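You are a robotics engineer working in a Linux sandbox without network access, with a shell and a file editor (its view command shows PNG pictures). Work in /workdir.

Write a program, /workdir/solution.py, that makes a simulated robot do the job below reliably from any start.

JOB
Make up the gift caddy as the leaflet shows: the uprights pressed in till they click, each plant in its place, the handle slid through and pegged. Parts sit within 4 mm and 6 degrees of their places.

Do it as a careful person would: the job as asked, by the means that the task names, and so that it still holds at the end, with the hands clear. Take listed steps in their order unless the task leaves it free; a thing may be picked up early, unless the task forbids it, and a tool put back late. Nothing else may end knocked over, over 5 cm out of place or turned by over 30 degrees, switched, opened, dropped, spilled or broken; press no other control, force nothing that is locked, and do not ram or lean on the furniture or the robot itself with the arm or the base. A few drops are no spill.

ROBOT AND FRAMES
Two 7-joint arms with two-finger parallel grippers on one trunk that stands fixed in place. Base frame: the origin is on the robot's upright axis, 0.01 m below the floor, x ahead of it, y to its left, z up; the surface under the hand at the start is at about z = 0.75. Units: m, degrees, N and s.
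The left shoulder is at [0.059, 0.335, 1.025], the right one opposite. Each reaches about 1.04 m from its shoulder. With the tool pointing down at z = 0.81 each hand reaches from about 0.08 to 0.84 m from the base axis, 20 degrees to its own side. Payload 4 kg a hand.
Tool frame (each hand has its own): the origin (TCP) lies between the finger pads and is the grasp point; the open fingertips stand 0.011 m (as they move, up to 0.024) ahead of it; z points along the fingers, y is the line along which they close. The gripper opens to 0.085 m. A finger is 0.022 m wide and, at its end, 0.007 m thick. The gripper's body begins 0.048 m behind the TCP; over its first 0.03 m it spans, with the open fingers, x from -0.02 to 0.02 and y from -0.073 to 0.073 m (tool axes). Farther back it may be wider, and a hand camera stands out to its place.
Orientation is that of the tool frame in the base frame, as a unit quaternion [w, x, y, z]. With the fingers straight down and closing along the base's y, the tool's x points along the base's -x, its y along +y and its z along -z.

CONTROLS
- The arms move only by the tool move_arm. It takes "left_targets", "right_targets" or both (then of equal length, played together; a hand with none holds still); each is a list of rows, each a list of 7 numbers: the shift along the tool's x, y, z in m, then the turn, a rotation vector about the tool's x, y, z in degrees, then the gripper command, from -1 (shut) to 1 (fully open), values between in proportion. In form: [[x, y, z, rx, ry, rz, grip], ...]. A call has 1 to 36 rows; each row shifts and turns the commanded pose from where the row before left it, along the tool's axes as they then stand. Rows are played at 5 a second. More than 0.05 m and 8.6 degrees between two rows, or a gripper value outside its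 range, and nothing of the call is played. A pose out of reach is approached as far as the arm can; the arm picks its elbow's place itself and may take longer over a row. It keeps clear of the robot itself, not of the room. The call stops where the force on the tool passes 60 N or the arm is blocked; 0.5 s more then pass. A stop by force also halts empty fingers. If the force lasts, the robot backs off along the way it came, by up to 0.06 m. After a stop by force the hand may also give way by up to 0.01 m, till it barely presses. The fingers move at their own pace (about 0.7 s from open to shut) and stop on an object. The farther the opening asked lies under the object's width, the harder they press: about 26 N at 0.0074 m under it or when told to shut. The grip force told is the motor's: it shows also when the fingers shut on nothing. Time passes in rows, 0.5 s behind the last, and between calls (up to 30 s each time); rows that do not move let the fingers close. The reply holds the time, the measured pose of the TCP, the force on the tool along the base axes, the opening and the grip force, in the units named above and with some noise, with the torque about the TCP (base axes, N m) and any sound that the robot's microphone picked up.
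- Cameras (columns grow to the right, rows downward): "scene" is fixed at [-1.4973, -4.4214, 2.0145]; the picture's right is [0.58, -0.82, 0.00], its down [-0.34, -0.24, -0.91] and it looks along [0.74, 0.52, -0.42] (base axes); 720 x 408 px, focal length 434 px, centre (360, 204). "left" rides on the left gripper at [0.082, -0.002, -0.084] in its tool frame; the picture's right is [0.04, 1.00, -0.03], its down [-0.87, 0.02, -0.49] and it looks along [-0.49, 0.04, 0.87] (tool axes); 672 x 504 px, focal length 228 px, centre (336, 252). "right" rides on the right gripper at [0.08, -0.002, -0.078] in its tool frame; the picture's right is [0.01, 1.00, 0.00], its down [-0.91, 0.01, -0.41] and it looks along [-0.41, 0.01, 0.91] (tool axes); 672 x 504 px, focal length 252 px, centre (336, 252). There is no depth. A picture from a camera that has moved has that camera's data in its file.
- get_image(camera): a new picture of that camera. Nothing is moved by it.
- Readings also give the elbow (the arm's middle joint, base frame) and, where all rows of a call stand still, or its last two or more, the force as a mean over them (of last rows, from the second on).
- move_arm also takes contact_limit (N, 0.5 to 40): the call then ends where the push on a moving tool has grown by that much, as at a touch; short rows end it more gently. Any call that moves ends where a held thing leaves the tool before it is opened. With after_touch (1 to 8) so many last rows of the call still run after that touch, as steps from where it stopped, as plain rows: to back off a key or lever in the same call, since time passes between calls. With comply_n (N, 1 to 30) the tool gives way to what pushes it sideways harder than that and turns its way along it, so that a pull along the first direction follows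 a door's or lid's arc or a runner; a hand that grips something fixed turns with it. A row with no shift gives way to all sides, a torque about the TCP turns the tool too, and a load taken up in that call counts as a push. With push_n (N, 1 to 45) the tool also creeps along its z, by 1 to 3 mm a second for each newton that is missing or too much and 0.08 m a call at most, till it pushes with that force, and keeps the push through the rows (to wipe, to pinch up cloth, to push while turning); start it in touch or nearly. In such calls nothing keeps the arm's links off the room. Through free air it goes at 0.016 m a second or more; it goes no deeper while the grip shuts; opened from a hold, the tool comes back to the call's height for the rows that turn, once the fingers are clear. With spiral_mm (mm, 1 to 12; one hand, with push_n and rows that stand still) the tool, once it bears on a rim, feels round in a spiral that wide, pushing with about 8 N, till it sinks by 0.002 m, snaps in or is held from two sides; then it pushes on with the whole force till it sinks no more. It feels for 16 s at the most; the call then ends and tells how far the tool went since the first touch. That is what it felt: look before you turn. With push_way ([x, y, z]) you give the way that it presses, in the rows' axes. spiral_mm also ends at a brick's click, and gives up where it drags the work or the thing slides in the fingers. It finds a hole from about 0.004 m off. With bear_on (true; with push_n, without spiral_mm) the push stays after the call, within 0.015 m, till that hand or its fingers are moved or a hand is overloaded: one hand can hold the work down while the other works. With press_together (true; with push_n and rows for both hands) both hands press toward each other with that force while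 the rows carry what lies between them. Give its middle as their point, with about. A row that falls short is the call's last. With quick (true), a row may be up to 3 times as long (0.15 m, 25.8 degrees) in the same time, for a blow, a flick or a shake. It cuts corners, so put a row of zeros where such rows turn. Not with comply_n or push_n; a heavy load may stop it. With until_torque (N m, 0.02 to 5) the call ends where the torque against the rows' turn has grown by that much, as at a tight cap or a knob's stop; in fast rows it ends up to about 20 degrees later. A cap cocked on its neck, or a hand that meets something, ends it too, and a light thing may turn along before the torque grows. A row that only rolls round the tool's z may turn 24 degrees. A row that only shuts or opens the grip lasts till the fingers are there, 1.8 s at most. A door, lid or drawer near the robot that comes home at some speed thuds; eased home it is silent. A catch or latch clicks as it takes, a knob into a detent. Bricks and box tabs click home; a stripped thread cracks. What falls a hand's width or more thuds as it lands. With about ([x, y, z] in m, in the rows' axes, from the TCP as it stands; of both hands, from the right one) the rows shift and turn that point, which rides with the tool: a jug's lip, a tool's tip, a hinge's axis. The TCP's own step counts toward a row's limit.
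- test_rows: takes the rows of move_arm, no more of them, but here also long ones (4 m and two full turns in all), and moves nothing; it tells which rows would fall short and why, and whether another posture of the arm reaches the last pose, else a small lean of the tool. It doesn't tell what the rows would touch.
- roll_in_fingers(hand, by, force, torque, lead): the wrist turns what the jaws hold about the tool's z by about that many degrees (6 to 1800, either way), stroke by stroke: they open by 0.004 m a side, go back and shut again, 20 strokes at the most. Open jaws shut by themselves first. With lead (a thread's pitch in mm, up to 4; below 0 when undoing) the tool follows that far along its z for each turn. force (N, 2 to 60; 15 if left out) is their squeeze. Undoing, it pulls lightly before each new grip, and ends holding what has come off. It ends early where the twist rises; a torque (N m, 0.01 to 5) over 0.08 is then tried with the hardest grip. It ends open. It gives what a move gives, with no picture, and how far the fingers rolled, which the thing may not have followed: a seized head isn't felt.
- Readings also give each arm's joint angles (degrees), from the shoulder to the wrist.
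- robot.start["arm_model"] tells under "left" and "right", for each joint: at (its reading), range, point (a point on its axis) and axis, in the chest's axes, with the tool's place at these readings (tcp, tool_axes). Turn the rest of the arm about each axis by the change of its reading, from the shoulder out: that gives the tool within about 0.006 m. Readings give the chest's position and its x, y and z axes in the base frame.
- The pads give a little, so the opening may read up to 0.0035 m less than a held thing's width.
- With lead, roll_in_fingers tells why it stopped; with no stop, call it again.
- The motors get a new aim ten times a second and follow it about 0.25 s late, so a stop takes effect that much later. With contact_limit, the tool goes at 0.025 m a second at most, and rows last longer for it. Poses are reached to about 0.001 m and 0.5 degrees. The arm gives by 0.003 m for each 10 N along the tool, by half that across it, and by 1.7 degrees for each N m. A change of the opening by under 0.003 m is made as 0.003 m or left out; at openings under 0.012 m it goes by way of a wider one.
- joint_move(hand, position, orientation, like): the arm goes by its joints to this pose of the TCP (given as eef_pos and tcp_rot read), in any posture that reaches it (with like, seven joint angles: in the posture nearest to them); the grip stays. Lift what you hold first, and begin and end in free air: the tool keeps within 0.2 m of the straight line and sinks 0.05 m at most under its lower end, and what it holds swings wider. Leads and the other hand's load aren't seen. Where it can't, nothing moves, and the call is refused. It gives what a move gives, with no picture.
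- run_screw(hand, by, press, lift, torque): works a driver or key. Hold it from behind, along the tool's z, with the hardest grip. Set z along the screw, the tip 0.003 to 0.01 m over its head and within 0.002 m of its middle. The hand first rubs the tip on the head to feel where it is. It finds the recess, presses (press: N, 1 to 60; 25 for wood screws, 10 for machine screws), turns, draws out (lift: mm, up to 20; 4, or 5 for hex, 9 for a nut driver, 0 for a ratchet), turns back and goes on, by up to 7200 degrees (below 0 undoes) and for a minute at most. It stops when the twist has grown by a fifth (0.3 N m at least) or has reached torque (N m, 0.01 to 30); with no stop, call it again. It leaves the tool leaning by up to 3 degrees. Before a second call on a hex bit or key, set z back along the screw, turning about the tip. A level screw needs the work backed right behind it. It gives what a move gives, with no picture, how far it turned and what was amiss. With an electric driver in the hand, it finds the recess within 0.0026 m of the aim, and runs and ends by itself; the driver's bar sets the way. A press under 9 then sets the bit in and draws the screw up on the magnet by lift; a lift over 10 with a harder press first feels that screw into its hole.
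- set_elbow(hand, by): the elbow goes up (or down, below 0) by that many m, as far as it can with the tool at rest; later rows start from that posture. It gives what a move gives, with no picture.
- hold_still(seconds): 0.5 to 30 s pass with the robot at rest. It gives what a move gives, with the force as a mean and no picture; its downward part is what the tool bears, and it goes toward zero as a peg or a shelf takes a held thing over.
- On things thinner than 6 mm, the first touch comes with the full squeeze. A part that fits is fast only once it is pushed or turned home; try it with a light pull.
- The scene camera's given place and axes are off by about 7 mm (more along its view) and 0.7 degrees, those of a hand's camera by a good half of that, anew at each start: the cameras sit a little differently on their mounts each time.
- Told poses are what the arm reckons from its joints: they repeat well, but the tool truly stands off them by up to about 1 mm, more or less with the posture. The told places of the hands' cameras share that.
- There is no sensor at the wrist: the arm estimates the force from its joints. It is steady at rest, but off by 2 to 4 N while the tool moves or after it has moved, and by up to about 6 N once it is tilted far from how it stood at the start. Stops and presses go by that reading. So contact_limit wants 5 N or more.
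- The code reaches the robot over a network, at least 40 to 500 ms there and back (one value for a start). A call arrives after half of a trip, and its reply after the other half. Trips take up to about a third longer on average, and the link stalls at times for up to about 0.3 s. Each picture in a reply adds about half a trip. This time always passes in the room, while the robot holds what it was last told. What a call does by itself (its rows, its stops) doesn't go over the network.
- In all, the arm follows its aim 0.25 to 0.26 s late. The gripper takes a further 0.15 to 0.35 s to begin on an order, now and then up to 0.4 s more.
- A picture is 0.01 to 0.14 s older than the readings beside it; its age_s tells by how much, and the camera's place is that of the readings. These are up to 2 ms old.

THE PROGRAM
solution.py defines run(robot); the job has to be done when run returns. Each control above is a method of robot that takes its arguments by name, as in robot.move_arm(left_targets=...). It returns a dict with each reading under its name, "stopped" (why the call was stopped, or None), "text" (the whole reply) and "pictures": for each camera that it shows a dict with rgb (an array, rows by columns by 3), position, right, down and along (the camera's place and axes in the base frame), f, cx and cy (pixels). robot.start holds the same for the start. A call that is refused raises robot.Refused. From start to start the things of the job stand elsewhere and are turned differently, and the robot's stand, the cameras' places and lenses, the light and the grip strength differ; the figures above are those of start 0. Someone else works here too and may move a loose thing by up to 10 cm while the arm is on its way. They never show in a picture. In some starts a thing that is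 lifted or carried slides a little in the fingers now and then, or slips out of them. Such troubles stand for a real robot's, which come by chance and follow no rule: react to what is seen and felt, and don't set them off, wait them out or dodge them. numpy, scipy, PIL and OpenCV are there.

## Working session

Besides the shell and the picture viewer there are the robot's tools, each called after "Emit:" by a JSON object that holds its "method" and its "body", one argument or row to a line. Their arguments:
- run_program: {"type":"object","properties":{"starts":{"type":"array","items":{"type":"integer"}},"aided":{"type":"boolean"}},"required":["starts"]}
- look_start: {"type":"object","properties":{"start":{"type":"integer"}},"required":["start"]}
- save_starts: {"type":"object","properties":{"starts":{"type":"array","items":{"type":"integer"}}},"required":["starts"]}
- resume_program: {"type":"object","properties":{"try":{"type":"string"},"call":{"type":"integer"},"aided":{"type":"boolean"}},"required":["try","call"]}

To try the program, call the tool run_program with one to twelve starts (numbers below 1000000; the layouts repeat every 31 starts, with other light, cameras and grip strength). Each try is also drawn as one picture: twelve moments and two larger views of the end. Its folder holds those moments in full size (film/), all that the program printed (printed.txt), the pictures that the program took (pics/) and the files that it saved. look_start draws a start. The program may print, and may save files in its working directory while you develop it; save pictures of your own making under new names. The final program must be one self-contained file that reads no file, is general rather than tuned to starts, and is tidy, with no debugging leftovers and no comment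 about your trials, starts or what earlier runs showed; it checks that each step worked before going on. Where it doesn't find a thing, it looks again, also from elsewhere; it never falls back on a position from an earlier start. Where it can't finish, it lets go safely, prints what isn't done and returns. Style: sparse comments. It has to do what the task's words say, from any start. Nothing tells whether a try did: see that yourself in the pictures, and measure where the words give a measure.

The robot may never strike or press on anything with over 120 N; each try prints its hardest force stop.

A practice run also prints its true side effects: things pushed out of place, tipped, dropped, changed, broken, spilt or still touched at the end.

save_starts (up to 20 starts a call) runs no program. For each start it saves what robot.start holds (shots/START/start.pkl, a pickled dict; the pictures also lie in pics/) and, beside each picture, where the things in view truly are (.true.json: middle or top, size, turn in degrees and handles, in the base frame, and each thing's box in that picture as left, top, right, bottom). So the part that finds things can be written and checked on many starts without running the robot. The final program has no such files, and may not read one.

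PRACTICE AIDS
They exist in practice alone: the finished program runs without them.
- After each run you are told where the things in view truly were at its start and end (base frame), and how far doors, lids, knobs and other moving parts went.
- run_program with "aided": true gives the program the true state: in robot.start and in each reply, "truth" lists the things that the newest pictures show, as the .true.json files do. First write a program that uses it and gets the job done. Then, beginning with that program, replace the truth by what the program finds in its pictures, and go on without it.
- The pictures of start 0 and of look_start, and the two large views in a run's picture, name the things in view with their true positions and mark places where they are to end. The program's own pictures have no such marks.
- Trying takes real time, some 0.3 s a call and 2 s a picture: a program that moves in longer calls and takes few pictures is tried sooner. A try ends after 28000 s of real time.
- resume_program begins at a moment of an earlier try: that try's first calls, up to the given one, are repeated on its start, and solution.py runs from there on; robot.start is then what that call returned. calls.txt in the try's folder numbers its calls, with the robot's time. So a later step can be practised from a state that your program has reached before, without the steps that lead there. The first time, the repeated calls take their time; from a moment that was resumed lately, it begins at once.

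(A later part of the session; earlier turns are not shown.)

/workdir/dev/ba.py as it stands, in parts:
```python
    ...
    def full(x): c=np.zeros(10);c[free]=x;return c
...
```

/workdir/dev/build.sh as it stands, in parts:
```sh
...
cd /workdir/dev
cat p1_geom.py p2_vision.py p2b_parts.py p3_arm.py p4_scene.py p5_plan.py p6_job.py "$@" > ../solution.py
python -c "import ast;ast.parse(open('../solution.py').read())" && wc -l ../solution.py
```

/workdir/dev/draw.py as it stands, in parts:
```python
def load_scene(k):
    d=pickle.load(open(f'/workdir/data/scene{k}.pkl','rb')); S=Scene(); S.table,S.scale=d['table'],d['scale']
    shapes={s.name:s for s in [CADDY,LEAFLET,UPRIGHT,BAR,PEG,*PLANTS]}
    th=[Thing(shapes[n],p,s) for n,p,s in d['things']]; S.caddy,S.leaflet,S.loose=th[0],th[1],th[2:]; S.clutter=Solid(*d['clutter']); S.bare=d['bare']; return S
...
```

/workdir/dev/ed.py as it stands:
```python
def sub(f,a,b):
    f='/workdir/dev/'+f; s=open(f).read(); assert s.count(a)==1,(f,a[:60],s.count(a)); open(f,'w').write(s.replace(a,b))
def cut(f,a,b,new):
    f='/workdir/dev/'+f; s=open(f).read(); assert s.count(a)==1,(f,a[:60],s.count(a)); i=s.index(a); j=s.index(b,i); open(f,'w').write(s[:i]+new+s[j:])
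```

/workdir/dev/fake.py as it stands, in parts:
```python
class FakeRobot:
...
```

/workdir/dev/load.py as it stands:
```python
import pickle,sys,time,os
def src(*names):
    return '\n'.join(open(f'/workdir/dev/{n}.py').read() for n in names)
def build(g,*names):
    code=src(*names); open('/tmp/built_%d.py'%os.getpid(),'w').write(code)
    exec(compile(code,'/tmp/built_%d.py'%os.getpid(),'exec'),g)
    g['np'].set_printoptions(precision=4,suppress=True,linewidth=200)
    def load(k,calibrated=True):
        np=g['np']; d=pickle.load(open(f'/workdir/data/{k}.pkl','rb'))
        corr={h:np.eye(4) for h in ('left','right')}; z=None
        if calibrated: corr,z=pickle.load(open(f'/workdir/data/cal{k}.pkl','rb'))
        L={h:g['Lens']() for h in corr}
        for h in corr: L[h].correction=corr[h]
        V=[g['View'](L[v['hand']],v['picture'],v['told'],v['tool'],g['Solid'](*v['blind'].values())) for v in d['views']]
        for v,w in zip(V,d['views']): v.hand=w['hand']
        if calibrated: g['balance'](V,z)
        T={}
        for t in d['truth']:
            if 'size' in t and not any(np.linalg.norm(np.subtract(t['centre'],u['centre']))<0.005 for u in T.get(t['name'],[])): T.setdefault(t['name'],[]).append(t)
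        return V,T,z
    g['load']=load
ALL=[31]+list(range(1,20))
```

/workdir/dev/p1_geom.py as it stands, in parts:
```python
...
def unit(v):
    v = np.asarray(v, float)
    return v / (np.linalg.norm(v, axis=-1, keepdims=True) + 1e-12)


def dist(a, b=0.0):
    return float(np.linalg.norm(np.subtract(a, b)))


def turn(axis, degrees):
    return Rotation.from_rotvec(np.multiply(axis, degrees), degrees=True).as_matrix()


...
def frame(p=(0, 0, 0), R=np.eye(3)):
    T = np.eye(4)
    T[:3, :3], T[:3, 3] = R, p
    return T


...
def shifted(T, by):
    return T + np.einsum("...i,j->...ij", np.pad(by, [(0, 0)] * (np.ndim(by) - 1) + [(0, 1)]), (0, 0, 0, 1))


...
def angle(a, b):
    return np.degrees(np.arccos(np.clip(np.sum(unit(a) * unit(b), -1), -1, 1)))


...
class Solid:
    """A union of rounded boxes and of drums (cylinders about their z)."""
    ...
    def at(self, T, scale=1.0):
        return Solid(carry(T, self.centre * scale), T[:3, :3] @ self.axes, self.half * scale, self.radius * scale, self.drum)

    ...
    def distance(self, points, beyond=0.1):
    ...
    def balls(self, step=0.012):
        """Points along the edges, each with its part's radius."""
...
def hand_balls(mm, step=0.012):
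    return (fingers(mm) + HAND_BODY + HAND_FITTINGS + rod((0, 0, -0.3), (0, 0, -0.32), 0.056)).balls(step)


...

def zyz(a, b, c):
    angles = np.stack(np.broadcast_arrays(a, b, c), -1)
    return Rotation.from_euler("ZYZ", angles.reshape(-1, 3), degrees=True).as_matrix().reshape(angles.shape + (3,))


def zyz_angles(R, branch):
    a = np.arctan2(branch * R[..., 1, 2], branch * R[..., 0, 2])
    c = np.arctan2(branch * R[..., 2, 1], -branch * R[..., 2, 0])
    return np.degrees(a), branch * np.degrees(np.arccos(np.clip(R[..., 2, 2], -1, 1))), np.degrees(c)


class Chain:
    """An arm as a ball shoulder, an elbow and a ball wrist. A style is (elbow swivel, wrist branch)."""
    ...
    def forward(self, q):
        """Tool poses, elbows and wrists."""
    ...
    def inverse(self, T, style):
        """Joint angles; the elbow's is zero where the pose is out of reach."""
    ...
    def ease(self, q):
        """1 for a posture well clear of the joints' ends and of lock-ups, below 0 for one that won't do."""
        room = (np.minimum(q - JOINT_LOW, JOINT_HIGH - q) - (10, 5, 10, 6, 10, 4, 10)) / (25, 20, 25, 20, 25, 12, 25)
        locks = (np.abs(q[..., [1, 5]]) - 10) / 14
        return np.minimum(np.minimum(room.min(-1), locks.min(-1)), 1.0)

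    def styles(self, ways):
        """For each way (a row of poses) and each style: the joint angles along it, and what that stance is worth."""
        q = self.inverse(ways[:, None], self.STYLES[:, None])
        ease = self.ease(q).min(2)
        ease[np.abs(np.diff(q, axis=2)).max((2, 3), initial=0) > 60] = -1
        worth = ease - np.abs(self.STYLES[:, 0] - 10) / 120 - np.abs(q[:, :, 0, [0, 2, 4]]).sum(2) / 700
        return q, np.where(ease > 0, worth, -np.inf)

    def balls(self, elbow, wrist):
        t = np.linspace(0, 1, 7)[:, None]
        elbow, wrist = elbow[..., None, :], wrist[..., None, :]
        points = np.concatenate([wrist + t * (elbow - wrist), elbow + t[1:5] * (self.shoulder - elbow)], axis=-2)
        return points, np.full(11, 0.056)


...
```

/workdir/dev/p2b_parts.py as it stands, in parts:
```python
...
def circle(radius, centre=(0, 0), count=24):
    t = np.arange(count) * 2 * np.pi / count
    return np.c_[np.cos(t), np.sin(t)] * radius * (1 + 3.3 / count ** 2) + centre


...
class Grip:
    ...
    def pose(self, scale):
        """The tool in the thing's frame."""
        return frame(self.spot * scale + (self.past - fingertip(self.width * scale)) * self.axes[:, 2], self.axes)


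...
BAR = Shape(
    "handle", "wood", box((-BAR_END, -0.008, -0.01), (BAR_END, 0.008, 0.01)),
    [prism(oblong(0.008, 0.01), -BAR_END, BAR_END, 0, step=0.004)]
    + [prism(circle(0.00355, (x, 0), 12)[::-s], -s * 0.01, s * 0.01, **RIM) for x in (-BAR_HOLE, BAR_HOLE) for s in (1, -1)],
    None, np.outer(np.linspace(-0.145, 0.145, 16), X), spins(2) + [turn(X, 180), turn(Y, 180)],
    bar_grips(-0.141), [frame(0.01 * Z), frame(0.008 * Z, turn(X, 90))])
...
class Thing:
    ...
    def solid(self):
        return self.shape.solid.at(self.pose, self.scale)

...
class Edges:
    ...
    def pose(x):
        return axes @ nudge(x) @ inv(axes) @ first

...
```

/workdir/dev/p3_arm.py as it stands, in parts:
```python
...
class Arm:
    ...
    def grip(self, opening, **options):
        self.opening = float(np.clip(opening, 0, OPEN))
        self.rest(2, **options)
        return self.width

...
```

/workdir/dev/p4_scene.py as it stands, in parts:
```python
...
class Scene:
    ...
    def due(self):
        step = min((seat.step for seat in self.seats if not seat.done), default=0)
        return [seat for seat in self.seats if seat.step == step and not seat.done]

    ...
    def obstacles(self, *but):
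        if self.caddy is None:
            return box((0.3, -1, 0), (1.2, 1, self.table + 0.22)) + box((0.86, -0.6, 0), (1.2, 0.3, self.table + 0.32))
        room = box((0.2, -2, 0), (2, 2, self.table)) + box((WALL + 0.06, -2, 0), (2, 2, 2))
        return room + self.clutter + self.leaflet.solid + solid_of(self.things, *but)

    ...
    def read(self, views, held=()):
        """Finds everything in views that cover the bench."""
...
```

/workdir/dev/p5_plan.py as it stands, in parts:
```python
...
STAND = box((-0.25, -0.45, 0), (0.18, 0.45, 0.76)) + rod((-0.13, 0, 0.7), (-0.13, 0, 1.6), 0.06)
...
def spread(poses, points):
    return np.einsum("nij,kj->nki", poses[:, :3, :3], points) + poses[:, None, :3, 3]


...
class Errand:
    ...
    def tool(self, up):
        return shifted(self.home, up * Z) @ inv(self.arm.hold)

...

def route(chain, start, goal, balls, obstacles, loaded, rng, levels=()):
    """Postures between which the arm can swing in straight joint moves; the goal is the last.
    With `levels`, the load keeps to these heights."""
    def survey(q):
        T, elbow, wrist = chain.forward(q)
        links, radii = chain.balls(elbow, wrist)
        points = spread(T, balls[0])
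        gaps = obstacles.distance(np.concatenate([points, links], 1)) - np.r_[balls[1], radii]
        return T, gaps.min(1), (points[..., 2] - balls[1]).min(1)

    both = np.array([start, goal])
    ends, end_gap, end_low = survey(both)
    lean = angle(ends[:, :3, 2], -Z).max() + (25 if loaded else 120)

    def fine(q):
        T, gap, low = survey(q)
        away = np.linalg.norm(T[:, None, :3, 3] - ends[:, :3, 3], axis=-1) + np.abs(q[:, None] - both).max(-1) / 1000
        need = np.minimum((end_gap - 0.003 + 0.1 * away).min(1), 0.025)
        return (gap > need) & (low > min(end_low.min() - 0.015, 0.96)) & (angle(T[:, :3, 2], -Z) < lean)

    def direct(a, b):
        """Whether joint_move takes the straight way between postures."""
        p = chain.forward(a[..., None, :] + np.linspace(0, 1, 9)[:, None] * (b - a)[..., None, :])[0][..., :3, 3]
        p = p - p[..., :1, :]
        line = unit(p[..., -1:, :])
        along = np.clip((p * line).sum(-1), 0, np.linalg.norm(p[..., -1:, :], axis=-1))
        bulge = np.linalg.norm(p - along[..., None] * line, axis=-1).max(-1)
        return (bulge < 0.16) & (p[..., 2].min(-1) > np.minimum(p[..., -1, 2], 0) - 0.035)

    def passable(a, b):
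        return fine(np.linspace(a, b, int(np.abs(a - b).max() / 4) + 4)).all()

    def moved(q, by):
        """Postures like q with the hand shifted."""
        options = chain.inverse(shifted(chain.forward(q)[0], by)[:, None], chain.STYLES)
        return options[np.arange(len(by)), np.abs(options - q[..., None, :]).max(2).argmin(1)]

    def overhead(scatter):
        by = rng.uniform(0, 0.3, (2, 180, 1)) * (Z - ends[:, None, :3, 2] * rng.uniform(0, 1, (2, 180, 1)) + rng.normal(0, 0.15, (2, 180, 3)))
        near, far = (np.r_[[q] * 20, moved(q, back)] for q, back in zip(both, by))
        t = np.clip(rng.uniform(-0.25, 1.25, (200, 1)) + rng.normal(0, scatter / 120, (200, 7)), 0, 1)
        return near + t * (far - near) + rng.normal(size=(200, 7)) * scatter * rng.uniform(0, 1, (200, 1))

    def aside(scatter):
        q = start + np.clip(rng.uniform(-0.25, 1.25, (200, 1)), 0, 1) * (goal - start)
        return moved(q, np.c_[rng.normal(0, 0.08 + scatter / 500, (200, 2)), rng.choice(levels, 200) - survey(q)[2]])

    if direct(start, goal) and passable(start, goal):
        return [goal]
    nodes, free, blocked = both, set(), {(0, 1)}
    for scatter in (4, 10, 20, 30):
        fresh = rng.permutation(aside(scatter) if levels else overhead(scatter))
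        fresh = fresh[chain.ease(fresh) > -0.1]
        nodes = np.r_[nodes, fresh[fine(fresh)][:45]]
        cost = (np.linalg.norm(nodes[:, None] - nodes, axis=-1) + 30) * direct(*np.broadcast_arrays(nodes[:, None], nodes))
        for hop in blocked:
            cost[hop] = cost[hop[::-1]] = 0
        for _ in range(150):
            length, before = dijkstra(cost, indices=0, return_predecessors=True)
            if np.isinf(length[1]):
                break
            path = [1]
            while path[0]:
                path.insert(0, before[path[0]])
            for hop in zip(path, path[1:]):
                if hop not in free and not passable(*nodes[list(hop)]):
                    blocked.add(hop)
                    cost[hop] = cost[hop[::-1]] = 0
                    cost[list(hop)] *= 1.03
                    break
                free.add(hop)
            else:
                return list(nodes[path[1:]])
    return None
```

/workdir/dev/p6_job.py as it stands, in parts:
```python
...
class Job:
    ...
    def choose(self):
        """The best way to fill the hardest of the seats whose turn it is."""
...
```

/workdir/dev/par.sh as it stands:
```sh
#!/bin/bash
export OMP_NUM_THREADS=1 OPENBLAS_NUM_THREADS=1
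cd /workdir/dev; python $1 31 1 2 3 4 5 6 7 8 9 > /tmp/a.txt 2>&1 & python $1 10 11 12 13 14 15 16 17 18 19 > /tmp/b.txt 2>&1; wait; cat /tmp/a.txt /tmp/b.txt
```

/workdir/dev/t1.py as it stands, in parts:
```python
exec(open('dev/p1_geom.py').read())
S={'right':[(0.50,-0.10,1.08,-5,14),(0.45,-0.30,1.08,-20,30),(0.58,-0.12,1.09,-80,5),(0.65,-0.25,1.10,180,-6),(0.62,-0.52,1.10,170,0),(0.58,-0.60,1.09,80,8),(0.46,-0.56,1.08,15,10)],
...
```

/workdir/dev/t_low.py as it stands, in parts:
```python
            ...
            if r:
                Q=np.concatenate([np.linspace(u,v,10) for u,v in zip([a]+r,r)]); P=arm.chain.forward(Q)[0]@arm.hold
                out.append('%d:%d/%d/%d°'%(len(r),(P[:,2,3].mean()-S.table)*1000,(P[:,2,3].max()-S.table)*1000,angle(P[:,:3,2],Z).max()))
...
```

```bash
cd /workdir/dev; cat > /tmp/e.py <<'EOF'
from ed import *
cut('p1_geom.py','def zyz(a, b, c):','def zyz_angles','''def zyz(a, b, c):
    angles = np.radians(np.broadcast_arrays(a, b, c))
    (ca, cb, cc), (sa, sb, sc) = np.cos(angles), np.sin(angles)
    return np.stack([ca * cb * cc - sa * sc, -ca * cb * sc - sa * cc, ca * sb, sa * cb * cc + ca * sc, ca * cc - sa * cb * sc, sa * sb,
                     -sb * cc, sb * sc, cb], -1).reshape(ca.shape + (3, 3))


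''')
s=open('p5_plan.py').read()
s=s[:s.index('def route(')]+'''def route(chain, start, goal, balls, obstacles, loaded, rng, levels=()):
    """Postures between which the arm can swing in straight joint moves; the goal is the last.
    With `levels`, the load is carried upright at the lowest of these heights that it can get through on."""
    def survey(q):
        T, elbow, wrist = chain.forward(q)
        links, radii = chain.balls(elbow, wrist)
        points = spread(T, balls[0])
        gaps = obstacles.distance(np.concatenate([points, links], 1)) - np.r_[balls[1], radii]
        return T, gaps.min(1), (points[..., 2] - balls[1]).min(1)

    both = np.array([start, goal])
    ends, end_gap, end_low = survey(both)
    lean = angle(ends[:, :3, 2], -Z).max() + (25 if loaded else 120)

    def fine(q):
        T, gap, low = survey(q)
        away = np.linalg.norm(T[:, None, :3, 3] - ends[:, :3, 3], axis=-1) + np.abs(q[:, None] - both).max(-1) / 1000
        need = np.minimum((end_gap - 0.003 + (0.05 if levels else 0.1) * away).min(1), 0.015 if levels else 0.025)
        return (gap > need) & (low > min(end_low.min() - 0.015, 0.96)) & (angle(T[:, :3, 2], -Z) < lean)

    def toll(a, b):
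        """The cost of going between postures; 0 where joint_move wouldn't take the straight way."""
        T = chain.forward(a[..., None, :] + np.linspace(0, 1, 9)[:, None] * (b - a)[..., None, :])[0]
        p = T[..., :3, 3] - T[..., :1, :3, 3]
        line = unit(p[..., -1:, :])
        along = np.clip((p * line).sum(-1), 0, np.linalg.norm(p[..., -1:, :], axis=-1))
        bulge = np.linalg.norm(p - along[..., None] * line, axis=-1).max(-1)
        risk = (np.maximum(T[..., 2, 3] - ends[:, 2, 3].min(), 0) / 0.025 + angle(T[..., 2, :3], ends[1, 2, :3]) / 6).mean(-1)
        cost = (np.linalg.norm(a - b, axis=-1) + 30) * (1 + risk * bool(levels))
        return cost * (bulge < 0.16) * (p[..., 2].min(-1) > np.minimum(p[..., -1, 2], 0) - 0.035)

    def passable(a, b):
        return fine(np.linspace(a, b, int(np.abs(a - b).max() / (1.5 if levels else 4)) + 4)).all()

    def like(q, poses):
        options = chain.inverse(poses[:, None], chain.STYLES)
        return options[np.arange(len(poses)), np.abs(options - q[..., None, :]).max(2).argmin(1)]

    def overhead(scatter):
        by = rng.uniform(0, 0.3, (2, 180, 1)) * (Z - ends[:, None, :3, 2] * rng.uniform(0, 1, (2, 180, 1)) + rng.normal(0, 0.15, (2, 180, 3)))
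        near, far = (np.r_[[q] * 20, like(q, shifted(T, back))] for q, T, back in zip(both, ends, by))
        t = np.clip(rng.uniform(-0.25, 1.25, (200, 1)) + rng.normal(0, scatter / 120, (200, 7)), 0, 1)
        return rng.permutation(near + t * (far - near) + rng.normal(size=(200, 7)) * scatter * rng.uniform(0, 1, (200, 1)))

    def aside(scatter):
        t, by = np.clip(rng.uniform(-0.25, 1.5, (200, 1)), 0, 1), rng.normal(0, 0.06 + scatter / 400, (200, 3))
        by[:, 2] = rng.choice(levels[:2], 200)
        t[:6, 0], by[:6] = (0, 1) * 3, np.outer(np.repeat(levels, 2) + scatter / 2000, Z)
        q = start + t * (goal - start)
        T = chain.forward(q)[0]
        T[:, :3, :3], T[:, 2, 3] = turn(np.cross(T[:, :3, :3] @ ends[1, 2, :3], Z), 58) @ T[:, :3, :3], ends[1, 2, 3] - end_low[1]
        return like(q, shifted(T, by))

    if not levels and toll(start, goal) and passable(start, goal):
        return [goal]
    nodes, free, blocked = both, set(), set()
    for scatter in (4, 10, 20, 30):
        fresh = aside(scatter) if levels else overhead(scatter)
        fresh = fresh[chain.ease(fresh) > -0.1]
        nodes = np.r_[nodes, fresh[fine(fresh)][:90 if levels else 45]]
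        cost = toll(*np.broadcast_arrays(nodes[:, None], nodes))
        for hop in blocked:
            cost[hop] = cost[hop[::-1]] = 0
        for _ in range(400 if levels else 150):
            length, before = dijkstra(cost, indices=0, return_predecessors=True)
            if np.isinf(length[1]):
                break
            path = [1]
            while path[0]:
                path.insert(0, before[path[0]])
            for hop in list(zip(path, path[1:]))[::-1]:
                if hop not in free and not passable(*nodes[list(hop)]):
                    blocked.add(hop)
                    cost[hop] = cost[hop[::-1]] = 0
                    cost[list(hop)] *= 1.03
                    break
                free.add(hop)
            else:
                return list(nodes[path[1:]])
    return None
'''
open('p5_plan.py','w').write(s)
EOF
cat ed.py; PYTHONPATH=. python /tmp/e.py; time ./par.sh t_low.py
```

```text
def sub(f,a,b):
    f='/workdir/dev/'+f; s=open(f).read(); assert s.count(a)==1,(f,a[:60],s.count(a)); open(f,'w').write(s.replace(a,b))
def cut(f,a,b,new):
    f='/workdir/dev/'+f; s=open(f).read(); assert s.count(a)==1,(f,a[:60],s.count(a)); i=s.index(a); j=s.index(b,i); open(f,'w').write(s[:i]+new+s[j:])
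Traceback (most recent call last):
  File "/workdir/dev/t_low.py", line 13, in <module>
    r=route(arm.chain,a,b,arm.balls(),S.obstacles(th)+STAND,True,J.rng,(S.table+0.033,S.table+0.073)); T+=time.time()-t0
  File "/tmp/built_2210.py", line 1614, in route
    fresh = aside(scatter) if levels else overhead(scatter)
            ~~~~~^^^^^^^^^
  File "/tmp/built_2210.py", line 1604, in aside
    t[:6, 0], by[:6] = (0, 1) * 3, np.outer(np.repeat(levels, 2) + scatter / 2000, Z)
              ~~^^^^
ValueError: could not broadcast input array from shape (4,3) into shape (6,3)
Traceback (most recent call last):
  File "/workdir/dev/t_low.py", line 13, in <module>
    r=route(arm.chain,a,b,arm.balls(),S.obstacles(th)+STAND,True,J.rng,(S.table+0.033,S.table+0.073)); T+=time.time()-t0
  File "/tmp/built_2211.py", line 1614, in route
    fresh = aside(scatter) if levels else overhead(scatter)
            ~~~~~^^^^^^^^^
  File "/tmp/built_2211.py", line 1604, in aside
    t[:6, 0], by[:6] = (0, 1) * 3, np.outer(np.repeat(levels, 2) + scatter / 2000, Z)
              ~~^^^^
ValueError: could not broadcast input array from shape (4,3) into shape (6,3)
real	0m7.796s
user	0m13.970s
sys	0m0.171s
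```

```bash
cd /workdir/dev; python - <<'EOF'
from ed import *
sub('t_low.py','(S.table+0.033,S.table+0.073)','(S.table+0.03,S.table+0.07,S.table+0.16)')
sub('t_low.py','np.linspace(u,v,10)','np.linspace(u,v,int(dist(u,v)/3)+5)')
EOF
time ./par.sh t_low.py
```

```text
31 --44 3:65/74/0° 3:57/74/1° --30 2:46/74/1° 4:77/162/0° 34s
1 --44 --20 3:53/74/1° 3:45/72/0° 3:44/72/1° --35 42s
2 3:64/73/0° 3:54/74/0° 2:53/73/1° --28 --68 --40 55s
3 2:64/75/1° --30 --37 2:61/74/0° 3:50/74/0° 5:48/74/3° 32s
4 3:49/72/0° 2:58/72/0° 3:55/72/3° 2:59/72/0° 3:46/72/0° 3:44/72/1° 6s
5 3:53/75/1° --48 3:63/75/0° --28 --34 4:79/162/3° 52s
6 --38 2:62/75/1° 4:45/75/0° --28 --46 --65 66s
7 --26 3:49/74/0° 4:53/74/4° --58 3:46/74/0° 2:29/32/0° 4:84/162/0° 37s
8 2:67/73/2° 3:48/73/7° --53 --51 --41 3:47/73/1° 54s
9 3:51/75/0° 5:52/170/2° --15 --62 3:54/75/1° 5:53/75/3° 42s
10 --51 --16 2:65/76/0° --70 --44 3:47/75/0° 53s
11 --39 --24 4:41/73/0° 2:61/73/2° 3:51/73/0° 4:52/74/1° 31s
12 4:35/70/1° 3:49/70/0° 2:59/70/0° 1:51/70/0° 1:51/70/0° 4:39/70/2° 4s
13 --40 3:53/74/0° 2:57/73/1° --41 3:46/73/3° 3:49/75/1° 31s
14 2:57/71/0° 2:55/70/2° 3:64/71/0° --63 --41 4:51/71/0° 51s
15 3:50/71/0° 4:50/71/3° 4:43/71/1° 3:41/71/1° --40 3:49/71/0° 34s
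16 2:65/74/0° 4:45/74/1° 4:90/162/1° 3:48/74/0° 3:46/74/0° 4:55/74/4° 11s
17 --36 2:61/72/0° 3:65/72/1° 3:50/72/0° 2:61/72/0° 2:45/72/0° 27s
18 --39 3:44/71/1° --22 2:41/71/0° 4:42/71/2° 3:40/71/2° 37s
19 --35 --16 3:48/71/1° --73 --68 3:44/71/1° 79s
real	9m13.196s
user	16m57.673s
sys	0m17.576s
```

```bash
cd /workdir/dev; cat > t_low0.py <<'EOF'
from load import *
build(globals(),'p1_geom','p2_vision','p2b_parts','p3_arm','p4_scene','p5_plan','p6_job','draw','fake')
cv2.setNumThreads(1)
import pickle
for k in ([int(a) for a in sys.argv[1:]] or ALL):
    R=FakeRobot(); J=Job(R); S=J.scene=load_scene(k%100); S.caddy.pose=S.caddy.like(frame(R=turn(Z,-90))); out=[]; T=0
    while S.due[0].shape is not BAR:
        e=J.choose(); th=e.thing; arm=e.arm
        if th.shape in PLANTS:
            th.pose=th.pose@e.pick_turn; arm.hold=inv(e.grip.pose(th.scale)); arm.held=th
            def like(T,j):
                q=arm.chain.styles(T[None,None])[0][0,:,0]; return q[np.abs(q-j).max(1).argmin()]
            a=like(shifted(th.pose@inv(arm.hold),0.03*Z),e.pick_joints); b=like(e.tool(e.mouth+0.033),e.joints)
            hand=hand_balls(50,0.025); load=th.shape.solid.at(arm.hold,th.scale).balls(0.025)
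            out.append(dict(side=arm.chain.side,sh=arm.chain.shoulder,a=a,b=b,balls=(np.r_[hand[0],load[0]],np.r_[hand[1],load[1]]),nh=len(hand[0]),obs=list(vars(S.obstacles(th)+STAND).values()),table=S.table,short=e.short,w=arm.width))
            arm.held=None
        th.pose=e.home
        if e.seat: S.loose.remove(th); e.seat.part=th; e.seat.done=True
    pickle.dump(out,open(f'/tmp/low{k}.pkl','wb')); print(k,len(out),out[0]['w'])
EOF
time ./par.sh t_low0.py | head -3; grep -n "WHITE\|def plant" p2b_parts.py | head; sed -n '/^def plant/,/^WHITE/p' p2b_parts.py
```

```text
31 6 0.0851
1 6 0.0851
2 6 0.0851
129:WHITE, PURPLE, RED = PLANTS = [
real	2m18.744s
user	4m32.117s
sys	0m0.239s
```

```bash
cd /workdir/dev; sed -n 60,160p p2b_parts.py; cat > t_low1.py <<'EOF'
from load import *
build(globals(),'p1_geom','p2_vision','p2b_parts','p3_arm','p4_scene','p5_plan','p6_job','draw','fake')
import pickle
for k in ([int(a) for a in sys.argv[1:]] or ALL):
    for c in pickle.load(open(f'/tmp/low{k}.pkl','rb')):
        ch=Chain(c['side'],c['sh']); obs=Solid(*c['obs']); o=[]
        for q in (c['a'],c['b']):
            T=ch.forward(q)[0]; P=np.array([shifted(T,z*Z) for z in (0,0.03,0.06,0.09,0.12)])
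            g=obs.distance(spread(P,c['balls'][0]))-c['balls'][1]
            o+=[(g[:,:c['nh']].min(1)*1000).round().astype(int),(g[:,c['nh']:].min(1)*1000).round().astype(int),'|']
        print(k,*o)
EOF
python t_low1.py 31 1 2
```

```text
        return frame(self.spot * scale + (self.past - fingertip(self.width * scale)) * self.axes[:, 2], self.axes)


def shallow(spot, across, towards, lean, width, depth, cost):
    """A grip on something flat: the fingertips' leading corners go `depth` past the spot."""
    x = turn(across, lean) @ np.cross(across, towards)
    aside = 0.011 * (x * np.sign(x @ towards) if abs(lean) > 40 else abs(x @ towards) * np.array(towards))
    return Grip(np.add(spot, np.multiply(depth, towards)) - aside, across, towards, lean, width, 0.0, cost)


def bar_grips(*spots):
    return [shallow((x, 0, 0), s * across, towards, lean, width, depth, cost) for x in spots
            for across, towards, width, depth, cost in ((Y, -Z, 0.016, 0.007, 0.0), (Z, Y, 0.02, 0.0055, 1.0))
            for s in (1, -1) for lean in leans(0, 12, 24, 36)]


def leans(*sizes):
    return sorted({s * size for size in sizes for s in (1, -1)})


def spins(count):
    return [turn(Z, k * 360 / count) for k in range(count)]


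CADDY_TOP, POT_FLOOR, SLOT_X, SLOT_FLOOR = 0.040, 0.006, 0.1133, 0.0055
POT_X, POT_Y = 0.068, 0.044
UPRIGHT_TOP, WINDOW_Z, IN_HOLDER = 0.188, 0.160, 0.004
BAR_END, BAR_HOLE = 0.154, 0.133
PIN, PEG_TOP = 0.0267, 0.0432
WALLS = dict(ends=(False, False), step=0.0018)
RIM = dict(ends=(False, True), sides=False, creases=True)

CADDY = Shape(
    "caddy", "green", box((-0.128, -0.082, 0), (0.128, 0.082, CADDY_TOP)),
    [prism(oblong(0.128, 0.082), 0, CADDY_TOP, ends=(False, True), creases=True, step=0.007)]
    + [prism(circle(0.02635, (x, y))[::-1], 0, CADDY_TOP, step=0.01, **RIM) for x in (-POT_X, 0, POT_X) for y in (-POT_Y, POT_Y)]
    + [prism(oblong(0.0063, 0.0285, (x, 0))[::-1], 0, CADDY_TOP, **RIM) for x in (-SLOT_X, SLOT_X)],
    core=list(itertools.product((-0.12, -0.1, -0.034, 0.034, 0.1, 0.12), (-0.074, 0.074), (0.037,))), turns=spins(2))
UPRIGHT = Shape(
    "upright", "wood", box((-0.006, -0.028, 0), (0.006, 0.028, 0.171)) + box((-0.006, -0.019, 0.171), (0.006, 0.019, UPRIGHT_TOP)),
    [prism([(-0.028, 0), (0.028, 0), (0.028, 0.171), (0.014, UPRIGHT_TOP), (-0.014, UPRIGHT_TOP), (-0.028, 0.171)],
           -0.006, 0.006, 0, step=0.004),
     prism(oblong(0.0085, 0.0105, (0, WINDOW_Z))[::-1], -0.006, 0.006, 0, sides=False, step=0.003)],
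    union([box((-0.006, -0.028, 0), (0.006, 0.028, 0.1495)), box((-0.006, -0.014, 0.1705), (0.006, 0.014, UPRIGHT_TOP))]
          + [box((-0.006, s * 0.0085, 0.1495), (0.006, s * 0.028, 0.171)) for s in (1, -1)]),
    list(itertools.product((0,), (-0.018, 0.018), np.arange(0.05, 0.18, 0.02))), spins(2),
    [Grip((0, 0, 0.168), X, -Z, lean, 0.012, 0.024) for lean in leans(0, 12, 24, 36, 50)]
    + [Grip((0, 0, 0.156), Y, -Z, lean, 0.056, 0.016, 0.4) for lean in leans(0, 12, 24, 36)]
    + [shallow((0, 0, 0.15), s * Y, X, s * lean, 0.056, 0.004, 0.5) for s in (1, -1) for lean in (25, 41, 53, 65)]
    + [shallow((0, 0, z), s * Y, X, lean, 0.056, 0.004, 1.5) for z in (0.06, 0.094, 0.13) for s in (1, -1) for lean in leans(0, 25)],
    [frame(), frame((0.094, 0, 0.006), turn(Y, -90))])
BAR = Shape(
    "handle", "wood", box((-BAR_END, -0.008, -0.01), (BAR_END, 0.008, 0.01)),
    [prism(oblong(0.008, 0.01), -BAR_END, BAR_END, 0, step=0.004)]
    + [prism(circle(0.00355, (x, 0), 12)[::-s], -s * 0.01, s * 0.01, **RIM) for x in (-BAR_HOLE, BAR_HOLE) for s in (1, -1)],
    None, np.outer(np.linspace(-0.145, 0.145, 16), X), spins(2) + [turn(X, 180), turn(Y, 180)],
    bar_grips(-0.141), [frame(0.01 * Z), frame(0.008 * Z, turn(X, 90))])
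PEG = Shape(
    "peg", "red", drum(0.008, PIN, PEG_TOP) + drum(0.0028, 0, PIN),
    [prism(circle(0.008), PIN + 0.001, PEG_TOP - 0.001, **WALLS), prism(circle(0.0028), 0.0015, PIN, **WALLS),
     prism(circle(0.0076), PIN + 0.0004, PEG_TOP - 0.0004, sides=False),
     prism(circle(0.0023, count=16), 0.0004, PIN, ends=(True, False), sides=False)],
    drum(0.0072, PIN + 0.0005, PEG_TOP - 0.0005) + drum(0.002, 0.001, PIN), np.c_[circle(0.003, count=4), np.full(4, 0.035)], spins(24),
    [shallow((x, 0, 0.035), Y, -Z, lean, 0.016, 0.0045, abs(x) * 50) for x in (-0.003, 0, 0.003) for lean in leans(0, 12, 24, 35, 45, 58)]
    + [shallow((0, 0, 0.036), s * Y, X, s * lean, 0.016, 0.005, 0.5 if lean > 40 else 2.0)
       for s in (1, -1) for lean in (-25, 0, 25, 45, 58, 70)],
    [frame(), frame((0.02, 0, 0.008), turn(Y, -90))])
POT = loft(np.c_[circle(0.02025), np.zeros(24)], np.c_[circle(0.027), np.full(24, 0.052)], ends=(True, False), step=0.004)
POT_RINGS = np.array([(x, y, z) for z, r, n in ((0.002, 0.014, 8), (0.052, 0.021, 16), (0.1, 0.004, 4)) for x, y in circle(r, count=n)])
WHITE, PURPLE, RED = PLANTS = [
    Shape(name, "plant", drum(0.023, 0, 0.03) + drum(0.028, 0.03, top - 0.015) + drum(0.023, 0.1, top), [POT], drum(0.027, 0.055, top - 0.01),
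          [(x, y, z) for z, r in ((0.048, 0.017), (0.06, 0.012), (0.08, 0.006)) for x, y in circle(r, count=6)], spins(24),
          [Grip((0, 0, top - 0.04), Y, -Z, lean, 0.053, 0.02) for lean in leans(0, 12, 24, 36, 50)]
          + [Grip((0, 0, z), Y, -Z, lean, 0.053, 0.014, 0.5) for z in (0.044, 0.075) for lean in leans(65, 80, 110)],
          [frame(), frame((0.06, 0, 0.0201), turn(Y, -83))])
    for name, top in (("white heather", 0.1335), ("purple heather", 0.139), ("red cyclamen", 0.1175))]
PADS = Shape("pads", "plant", NOTHING, [
    edge(np.multiply(p, (1, s, 1)), np.multiply(q, (1, s, 1)), np.multiply(m, (1, s, 1)), X, True, 0.0015)
    for s in (1, -1) for p, q, m in [((0.011, 0.0440, -0.025), (0.011, 0.0440, 0.004), Y),
                                     ((0.011, 0.04925, -0.025), (0.011, 0.04925, -0.004), -Y),
                                     ((0.011, 0.0452, -0.0268), (0.011, 0.0482, -0.0268), Z),
                                     ((-0.011, 0.0426, -0.02), (-0.011, 0.0426, 0.005), -Y),
                                     ((-0.006, 0.0426, 0.0104), (0.006, 0.0426, 0.0104), Z)]])
LEAN = turn(Y, 29.5)
SHEET = prism(oblong(0.21, 0.146, (0, 0.146)), 0, 0.002, 0, step=0.01)
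SHEET[:, :12] = (SHEET[:, :12].reshape(-1, 3) @ LEAN.T).reshape(-1, 12)
LEAFLET = Shape("leaflet", "paper", box((0, -0.213, -0.004), (0.006, 0.213, 0.298)).at(frame(R=LEAN)), [SHEET], NOTHING)


class Thing:
    def __init__(self, shape, pose, scale=1.0):
        self.shape, self.pose, self.scale = shape, pose, scale

    @property
    def middle(self):
        return self.point(*self.shape.middle)

    @property
    def solid(self):
        return self.shape.solid.at(self.pose, self.scale)

31 [30 39 44 44 44] [ 30  60  90 100 100] | [ 5  8 12 29 44] [15 15 15 20 25] |
31 [28 28 36 44 44] [18 18 18 23 29] | [17 32 44 44 44] [13 15 20 31 55] |
31 [44 44 44 44 44] [ 30  60  90 100 100] | [12 12 29 44 44] [12 16 16 19 24] |
31 [21 21 21 22 42] [22 25 25 25 25] | [27 27 34 44 44] [17 17 17 19 24] |
31 [31 42 44 44 44] [30 37 40 44 55] | [27 27 40 44 44] [15 15 15 20 25] |
31 [44 44 44 44 44] [ 30  60  90 100 100] | [21 29 44 44 44] [13 13 19 28 50] |
1 [38 44 44 44 44] [30 56 56 61 68] | [25 25 35 44 44] [16 16 16 18 25] |
1 [38 44 44 44 44] [30 54 55 55 55] | [27 38 44 44 44] [12 15 20 34 60] |
1 [44 44 44 44 44] [30 60 74 80 89] | [31 31 37 44 44] [12 16 16 18 25] |
1 [44 44 44 44 44] [ 30  60  90 100 100] | [43 44 44 44 44] [32 37 44 59 81] |
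1 [44 44 44 44 44] [30 55 72 92 92] | [27 28 37 44 44] [12 16 16 18 25] |
1 [44 44 44 44 44] [ 30  60  90 100 100] | [25 25 34 44 44] [12 16 16 18 25] |
2 [27 36 44 44 44] [30 35 35 40 47] | [44 44 44 44 44] [33 63 83 84 88] |
2 [44 44 44 44 44] [30 60 60 65 71] | [24 25 28 44 44] [15 15 15 20 25] |
2 [13 21 41 44 44] [20 20 20 25 33] | [15 18 26 44 44] [12 16 16 20 24] |
2 [44 44 44 44 44] [ 30  60  90 100 100] | [16 17 29 44 44] [16 16 16 21 24] |
2 [44 44 44 44 44] [ 30  60  86  92 100] | [11 20 37 44 44] [15 15 15 20 23] |
2 [44 44 44 44 44] [ 30  60  90 100 100] | [31 42 44 44 44] [15 15 17 27 50] |
```

```bash
cd /workdir/dev; cat > t_low2.py <<'EOF'
from load import *
build(globals(),'p1_geom','p2_vision','p2b_parts','p3_arm','p4_scene','p5_plan','p6_job','draw','fake')
import pickle
rng=np.random.default_rng(0)
for k in ([int(a) for a in sys.argv[1:]] or ALL):
    out=[k]; TT=0
    for c in pickle.load(open(f'/tmp/low{k}.pkl','rb')):
        ch=Chain(c['side'],c['sh']); obs=Solid(*c['obs']); a,b=c['a'],c['b']; t0=time.time()
        r=route(ch,a,b,c['balls'],obs,True,rng,tuple(c['table']+np.array([0.03,0.07,0.16]))); TT+=time.time()-t0
        if r:
            Q=np.concatenate([np.linspace(u,v,int(dist(u,v)/3)+5) for u,v in zip([a]+r,r)]); P=ch.forward(Q)[0]; h=(P[:,2,3]-P[0,2,3])*1000+30
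            out.append('%d:%d/%d/%d°'%(len(r),h.mean(),h.max(),angle(P[:,2,:3],P[0,2,:3]).max()))
        else: out.append('--%d'%np.abs(a-b).max())
    print(*out,'%.0fs'%TT,flush=True)
EOF
cat > t_low3.py <<'EOF'
from load import *
build(globals(),'p1_geom','p2_vision','p2b_parts','p3_arm','p4_scene','p5_plan','p6_job','draw','fake')
import pickle
ims=[]
for arg in sys.argv[1:]:
    k,i=map(int,arg.split(':')); c=pickle.load(open(f'/tmp/low{k}.pkl','rb'))[i]
    ch=Chain(c['side'],c['sh']); obs=Solid(*c['obs'])
    xs,ys=np.arange(1.0,0.3,-0.005),np.arange(0.45,-0.6,-0.005); G=np.stack(np.meshgrid(xs,ys,indexing='ij'),-1)
    im=np.full(G.shape[:2]+(3,),255,np.uint8)
    for z,col in ((0.01,200),(0.05,140),(0.16,0)): im[obs.distance(np.dstack([G,np.full(G.shape[:2],c['table']+z)]))<0]=col
    im=cv2.resize(im,None,fx=2,fy=2,interpolation=0)
    px=lambda p:(int((0.45-p[1])*400),int((1.0-p[0])*400))
    for q,col in ((c['a'],(0,160,0)),(c['b'],(0,0,255))):
        T,e,w=ch.forward(q); cv2.circle(im,px(T[:3,3]),11,col); cv2.line(im,px(T[:3,3]),px(w),col); cv2.line(im,px(T[:3,3]-0.06*T[:3,1]),px(T[:3,3]+0.06*T[:3,1]),col)
    r=route(ch,c['a'],c['b'],c['balls'],obs,True,np.random.default_rng(0),tuple(c['table']+np.array([0.03,0.07,0.16])))
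    if r:
        for p in ch.forward(np.concatenate([np.linspace(u,v,15) for u,v in zip([c['a']]+r,r)]))[0][:,:3,3]: cv2.circle(im,px(p),1,(255,0,0))
    ims.append(im)
cv2.imwrite('/tmp/m.png',np.vstack([np.hstack(ims[i:i+2]) for i in range(0,len(ims),2)]))
EOF
python t_low2.py 31 1 2 & python t_low3.py 31:0 31:3 1:0 1:1; wait
```

```text
31 --44 3:65/74/0° --41 --30 2:56/74/0° 3:46/74/2° 49s
1 --44 --20 3:52/72/0° 3:45/72/0° 3:44/72/0° --35 47s
2 2:58/73/0° 2:44/74/0° 2:36/73/1° --28 --68 --40 58s
```

View /tmp/m.png

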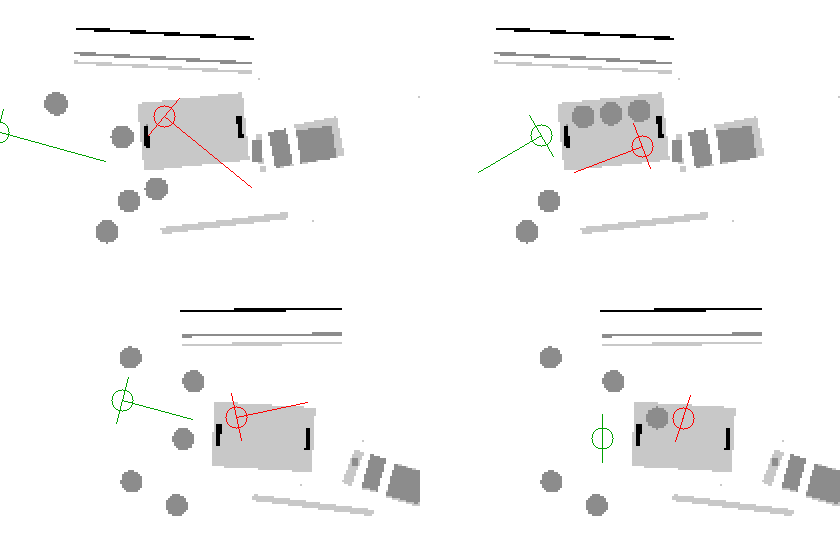

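```bash
cd /workdir/dev; python - <<'EOF'
from ed import *
sub('p5_plan.py','''        need = np.minimum((end_gap - 0.003 + (0.05 if levels else 0.1) * away).min(1), 0.015 if levels else 0.025)''','''        need = np.minimum((np.minimum(end_gap, 0.009 if levels else 1) - 0.003 + 0.1 * away).min(1), 0.012 if levels else 0.025)''')
sub('p5_plan.py','''        cost = toll(*np.broadcast_arrays(nodes[:, None], nodes))''','''        spots = chain.forward(nodes)[0][:, :3, 3]
        cost = 1.0 * (np.linalg.norm(spots[:, None] - spots, axis=-1) < (0.17 if levels else 9))
        cost[cost > 0] = toll(*nodes[np.argwhere(cost).T])''')
sub('p5_plan.py','''        by[:, 2] = rng.choice(levels[:2], 200)
        t[:6, 0], by[:6] = (0, 1) * 3, np.outer(np.repeat(levels, 2) + scatter / 2000, Z)
''','''        by[:, 2] = rng.choice(levels[:2 + scatter // 15], 200)
        t[:8, 0], by[:8] = (0, 1) * 4, np.outer(np.repeat(levels, 2) + scatter / 2000, Z)
''')
sub('t_low2.py','0.07,0.16','0.07,0.16,0.22');sub('t_low3.py','0.07,0.16','0.07,0.16,0.22')
EOF
time ./par.sh t_low2.py
```

```text
31 5:100/159/0° 2:64/74/1° 5:57/74/0° 4:59/74/0° 2:56/74/0° 4:67/161/0° 2s
1 4:84/159/0° 4:63/72/0° 3:64/72/0° 3:47/72/0° 4:42/72/0° 5:55/75/1° 3s
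2 2:59/73/0° 2:39/74/0° 2:37/73/1° 4:108/161/0° 5:90/160/1° 6:97/162/0° 3s
3 3:54/74/0° 4:56/74/0° 6:96/159/0° 2:61/74/0° 3:49/74/0° 5:33/74/2° 3s
4 3:55/72/0° 4:56/72/0° 4:59/79/2° 2:62/72/0° 4:46/72/0° 5:40/72/0° 1s
5 4:39/75/1° 5:44/75/0° 3:64/75/0° 5:59/75/1° 6:80/163/1° 4:42/75/0° 4s
6 6:63/159/0° 2:63/75/0° 5:49/75/0° 4:101/159/0° 4:51/75/0° 5:82/161/0° 3s
7 4:94/159/0° 4:64/74/0° 4:53/74/0° 4:48/74/3° 4:42/74/1° 2:28/32/1° 3:63/74/0° 3s
8 3:46/73/1° 3:48/73/2° 4:41/73/0° 4:59/73/1° 6:50/73/1° 4:41/73/0° 3s
9 3:65/75/0° 6:45/75/1° 4:53/75/0° 5:51/75/1° 3:52/75/1° 4:36/75/1° 2s
10 4:49/75/0° 4:53/75/0° 3:54/75/1° 6:57/75/1° 5:49/75/0° 3:48/75/0° 1s
11 5:41/73/0° 4:49/73/0° 5:45/73/0° 2:55/73/2° 4:54/73/0° 5:48/73/2° 2s
12 5:35/70/1° 3:61/70/0° 2:58/70/0° 3:37/70/0° 4:35/70/0° 4:30/70/2° 1s
13 5:49/73/1° 3:58/74/0° 5:38/73/1° 4:52/73/0° 3:44/73/2° 4:43/73/0° 2s
14 4:46/70/0° 3:49/70/0° 4:63/70/1° 5:42/70/2° 5:56/71/0° 5:49/70/1° 1s
15 2:63/71/0° 4:40/71/2° 5:47/71/1° 3:47/71/1° 5:44/71/0° 4:46/71/0° 2s
16 2:65/74/0° 6:42/74/1° 4:53/74/1° 3:53/74/0° 4:41/74/0° 5:53/74/3° 1s
17 4:53/72/1° 4:52/72/0° 2:57/72/0° 3:52/72/0° 2:59/72/0° 3:39/72/0° 3s
18 5:82/160/0° 2:36/71/2° 4:55/71/1° 2:60/71/0° 4:43/71/3° 4:41/71/0° 3s
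19 5:43/71/2° 5:52/71/3° 4:53/71/1° 5:61/71/1° 7:43/71/1° 4:51/71/2° 2s
real	0m26.861s
user	0m45.110s
sys	0m0.652s
```

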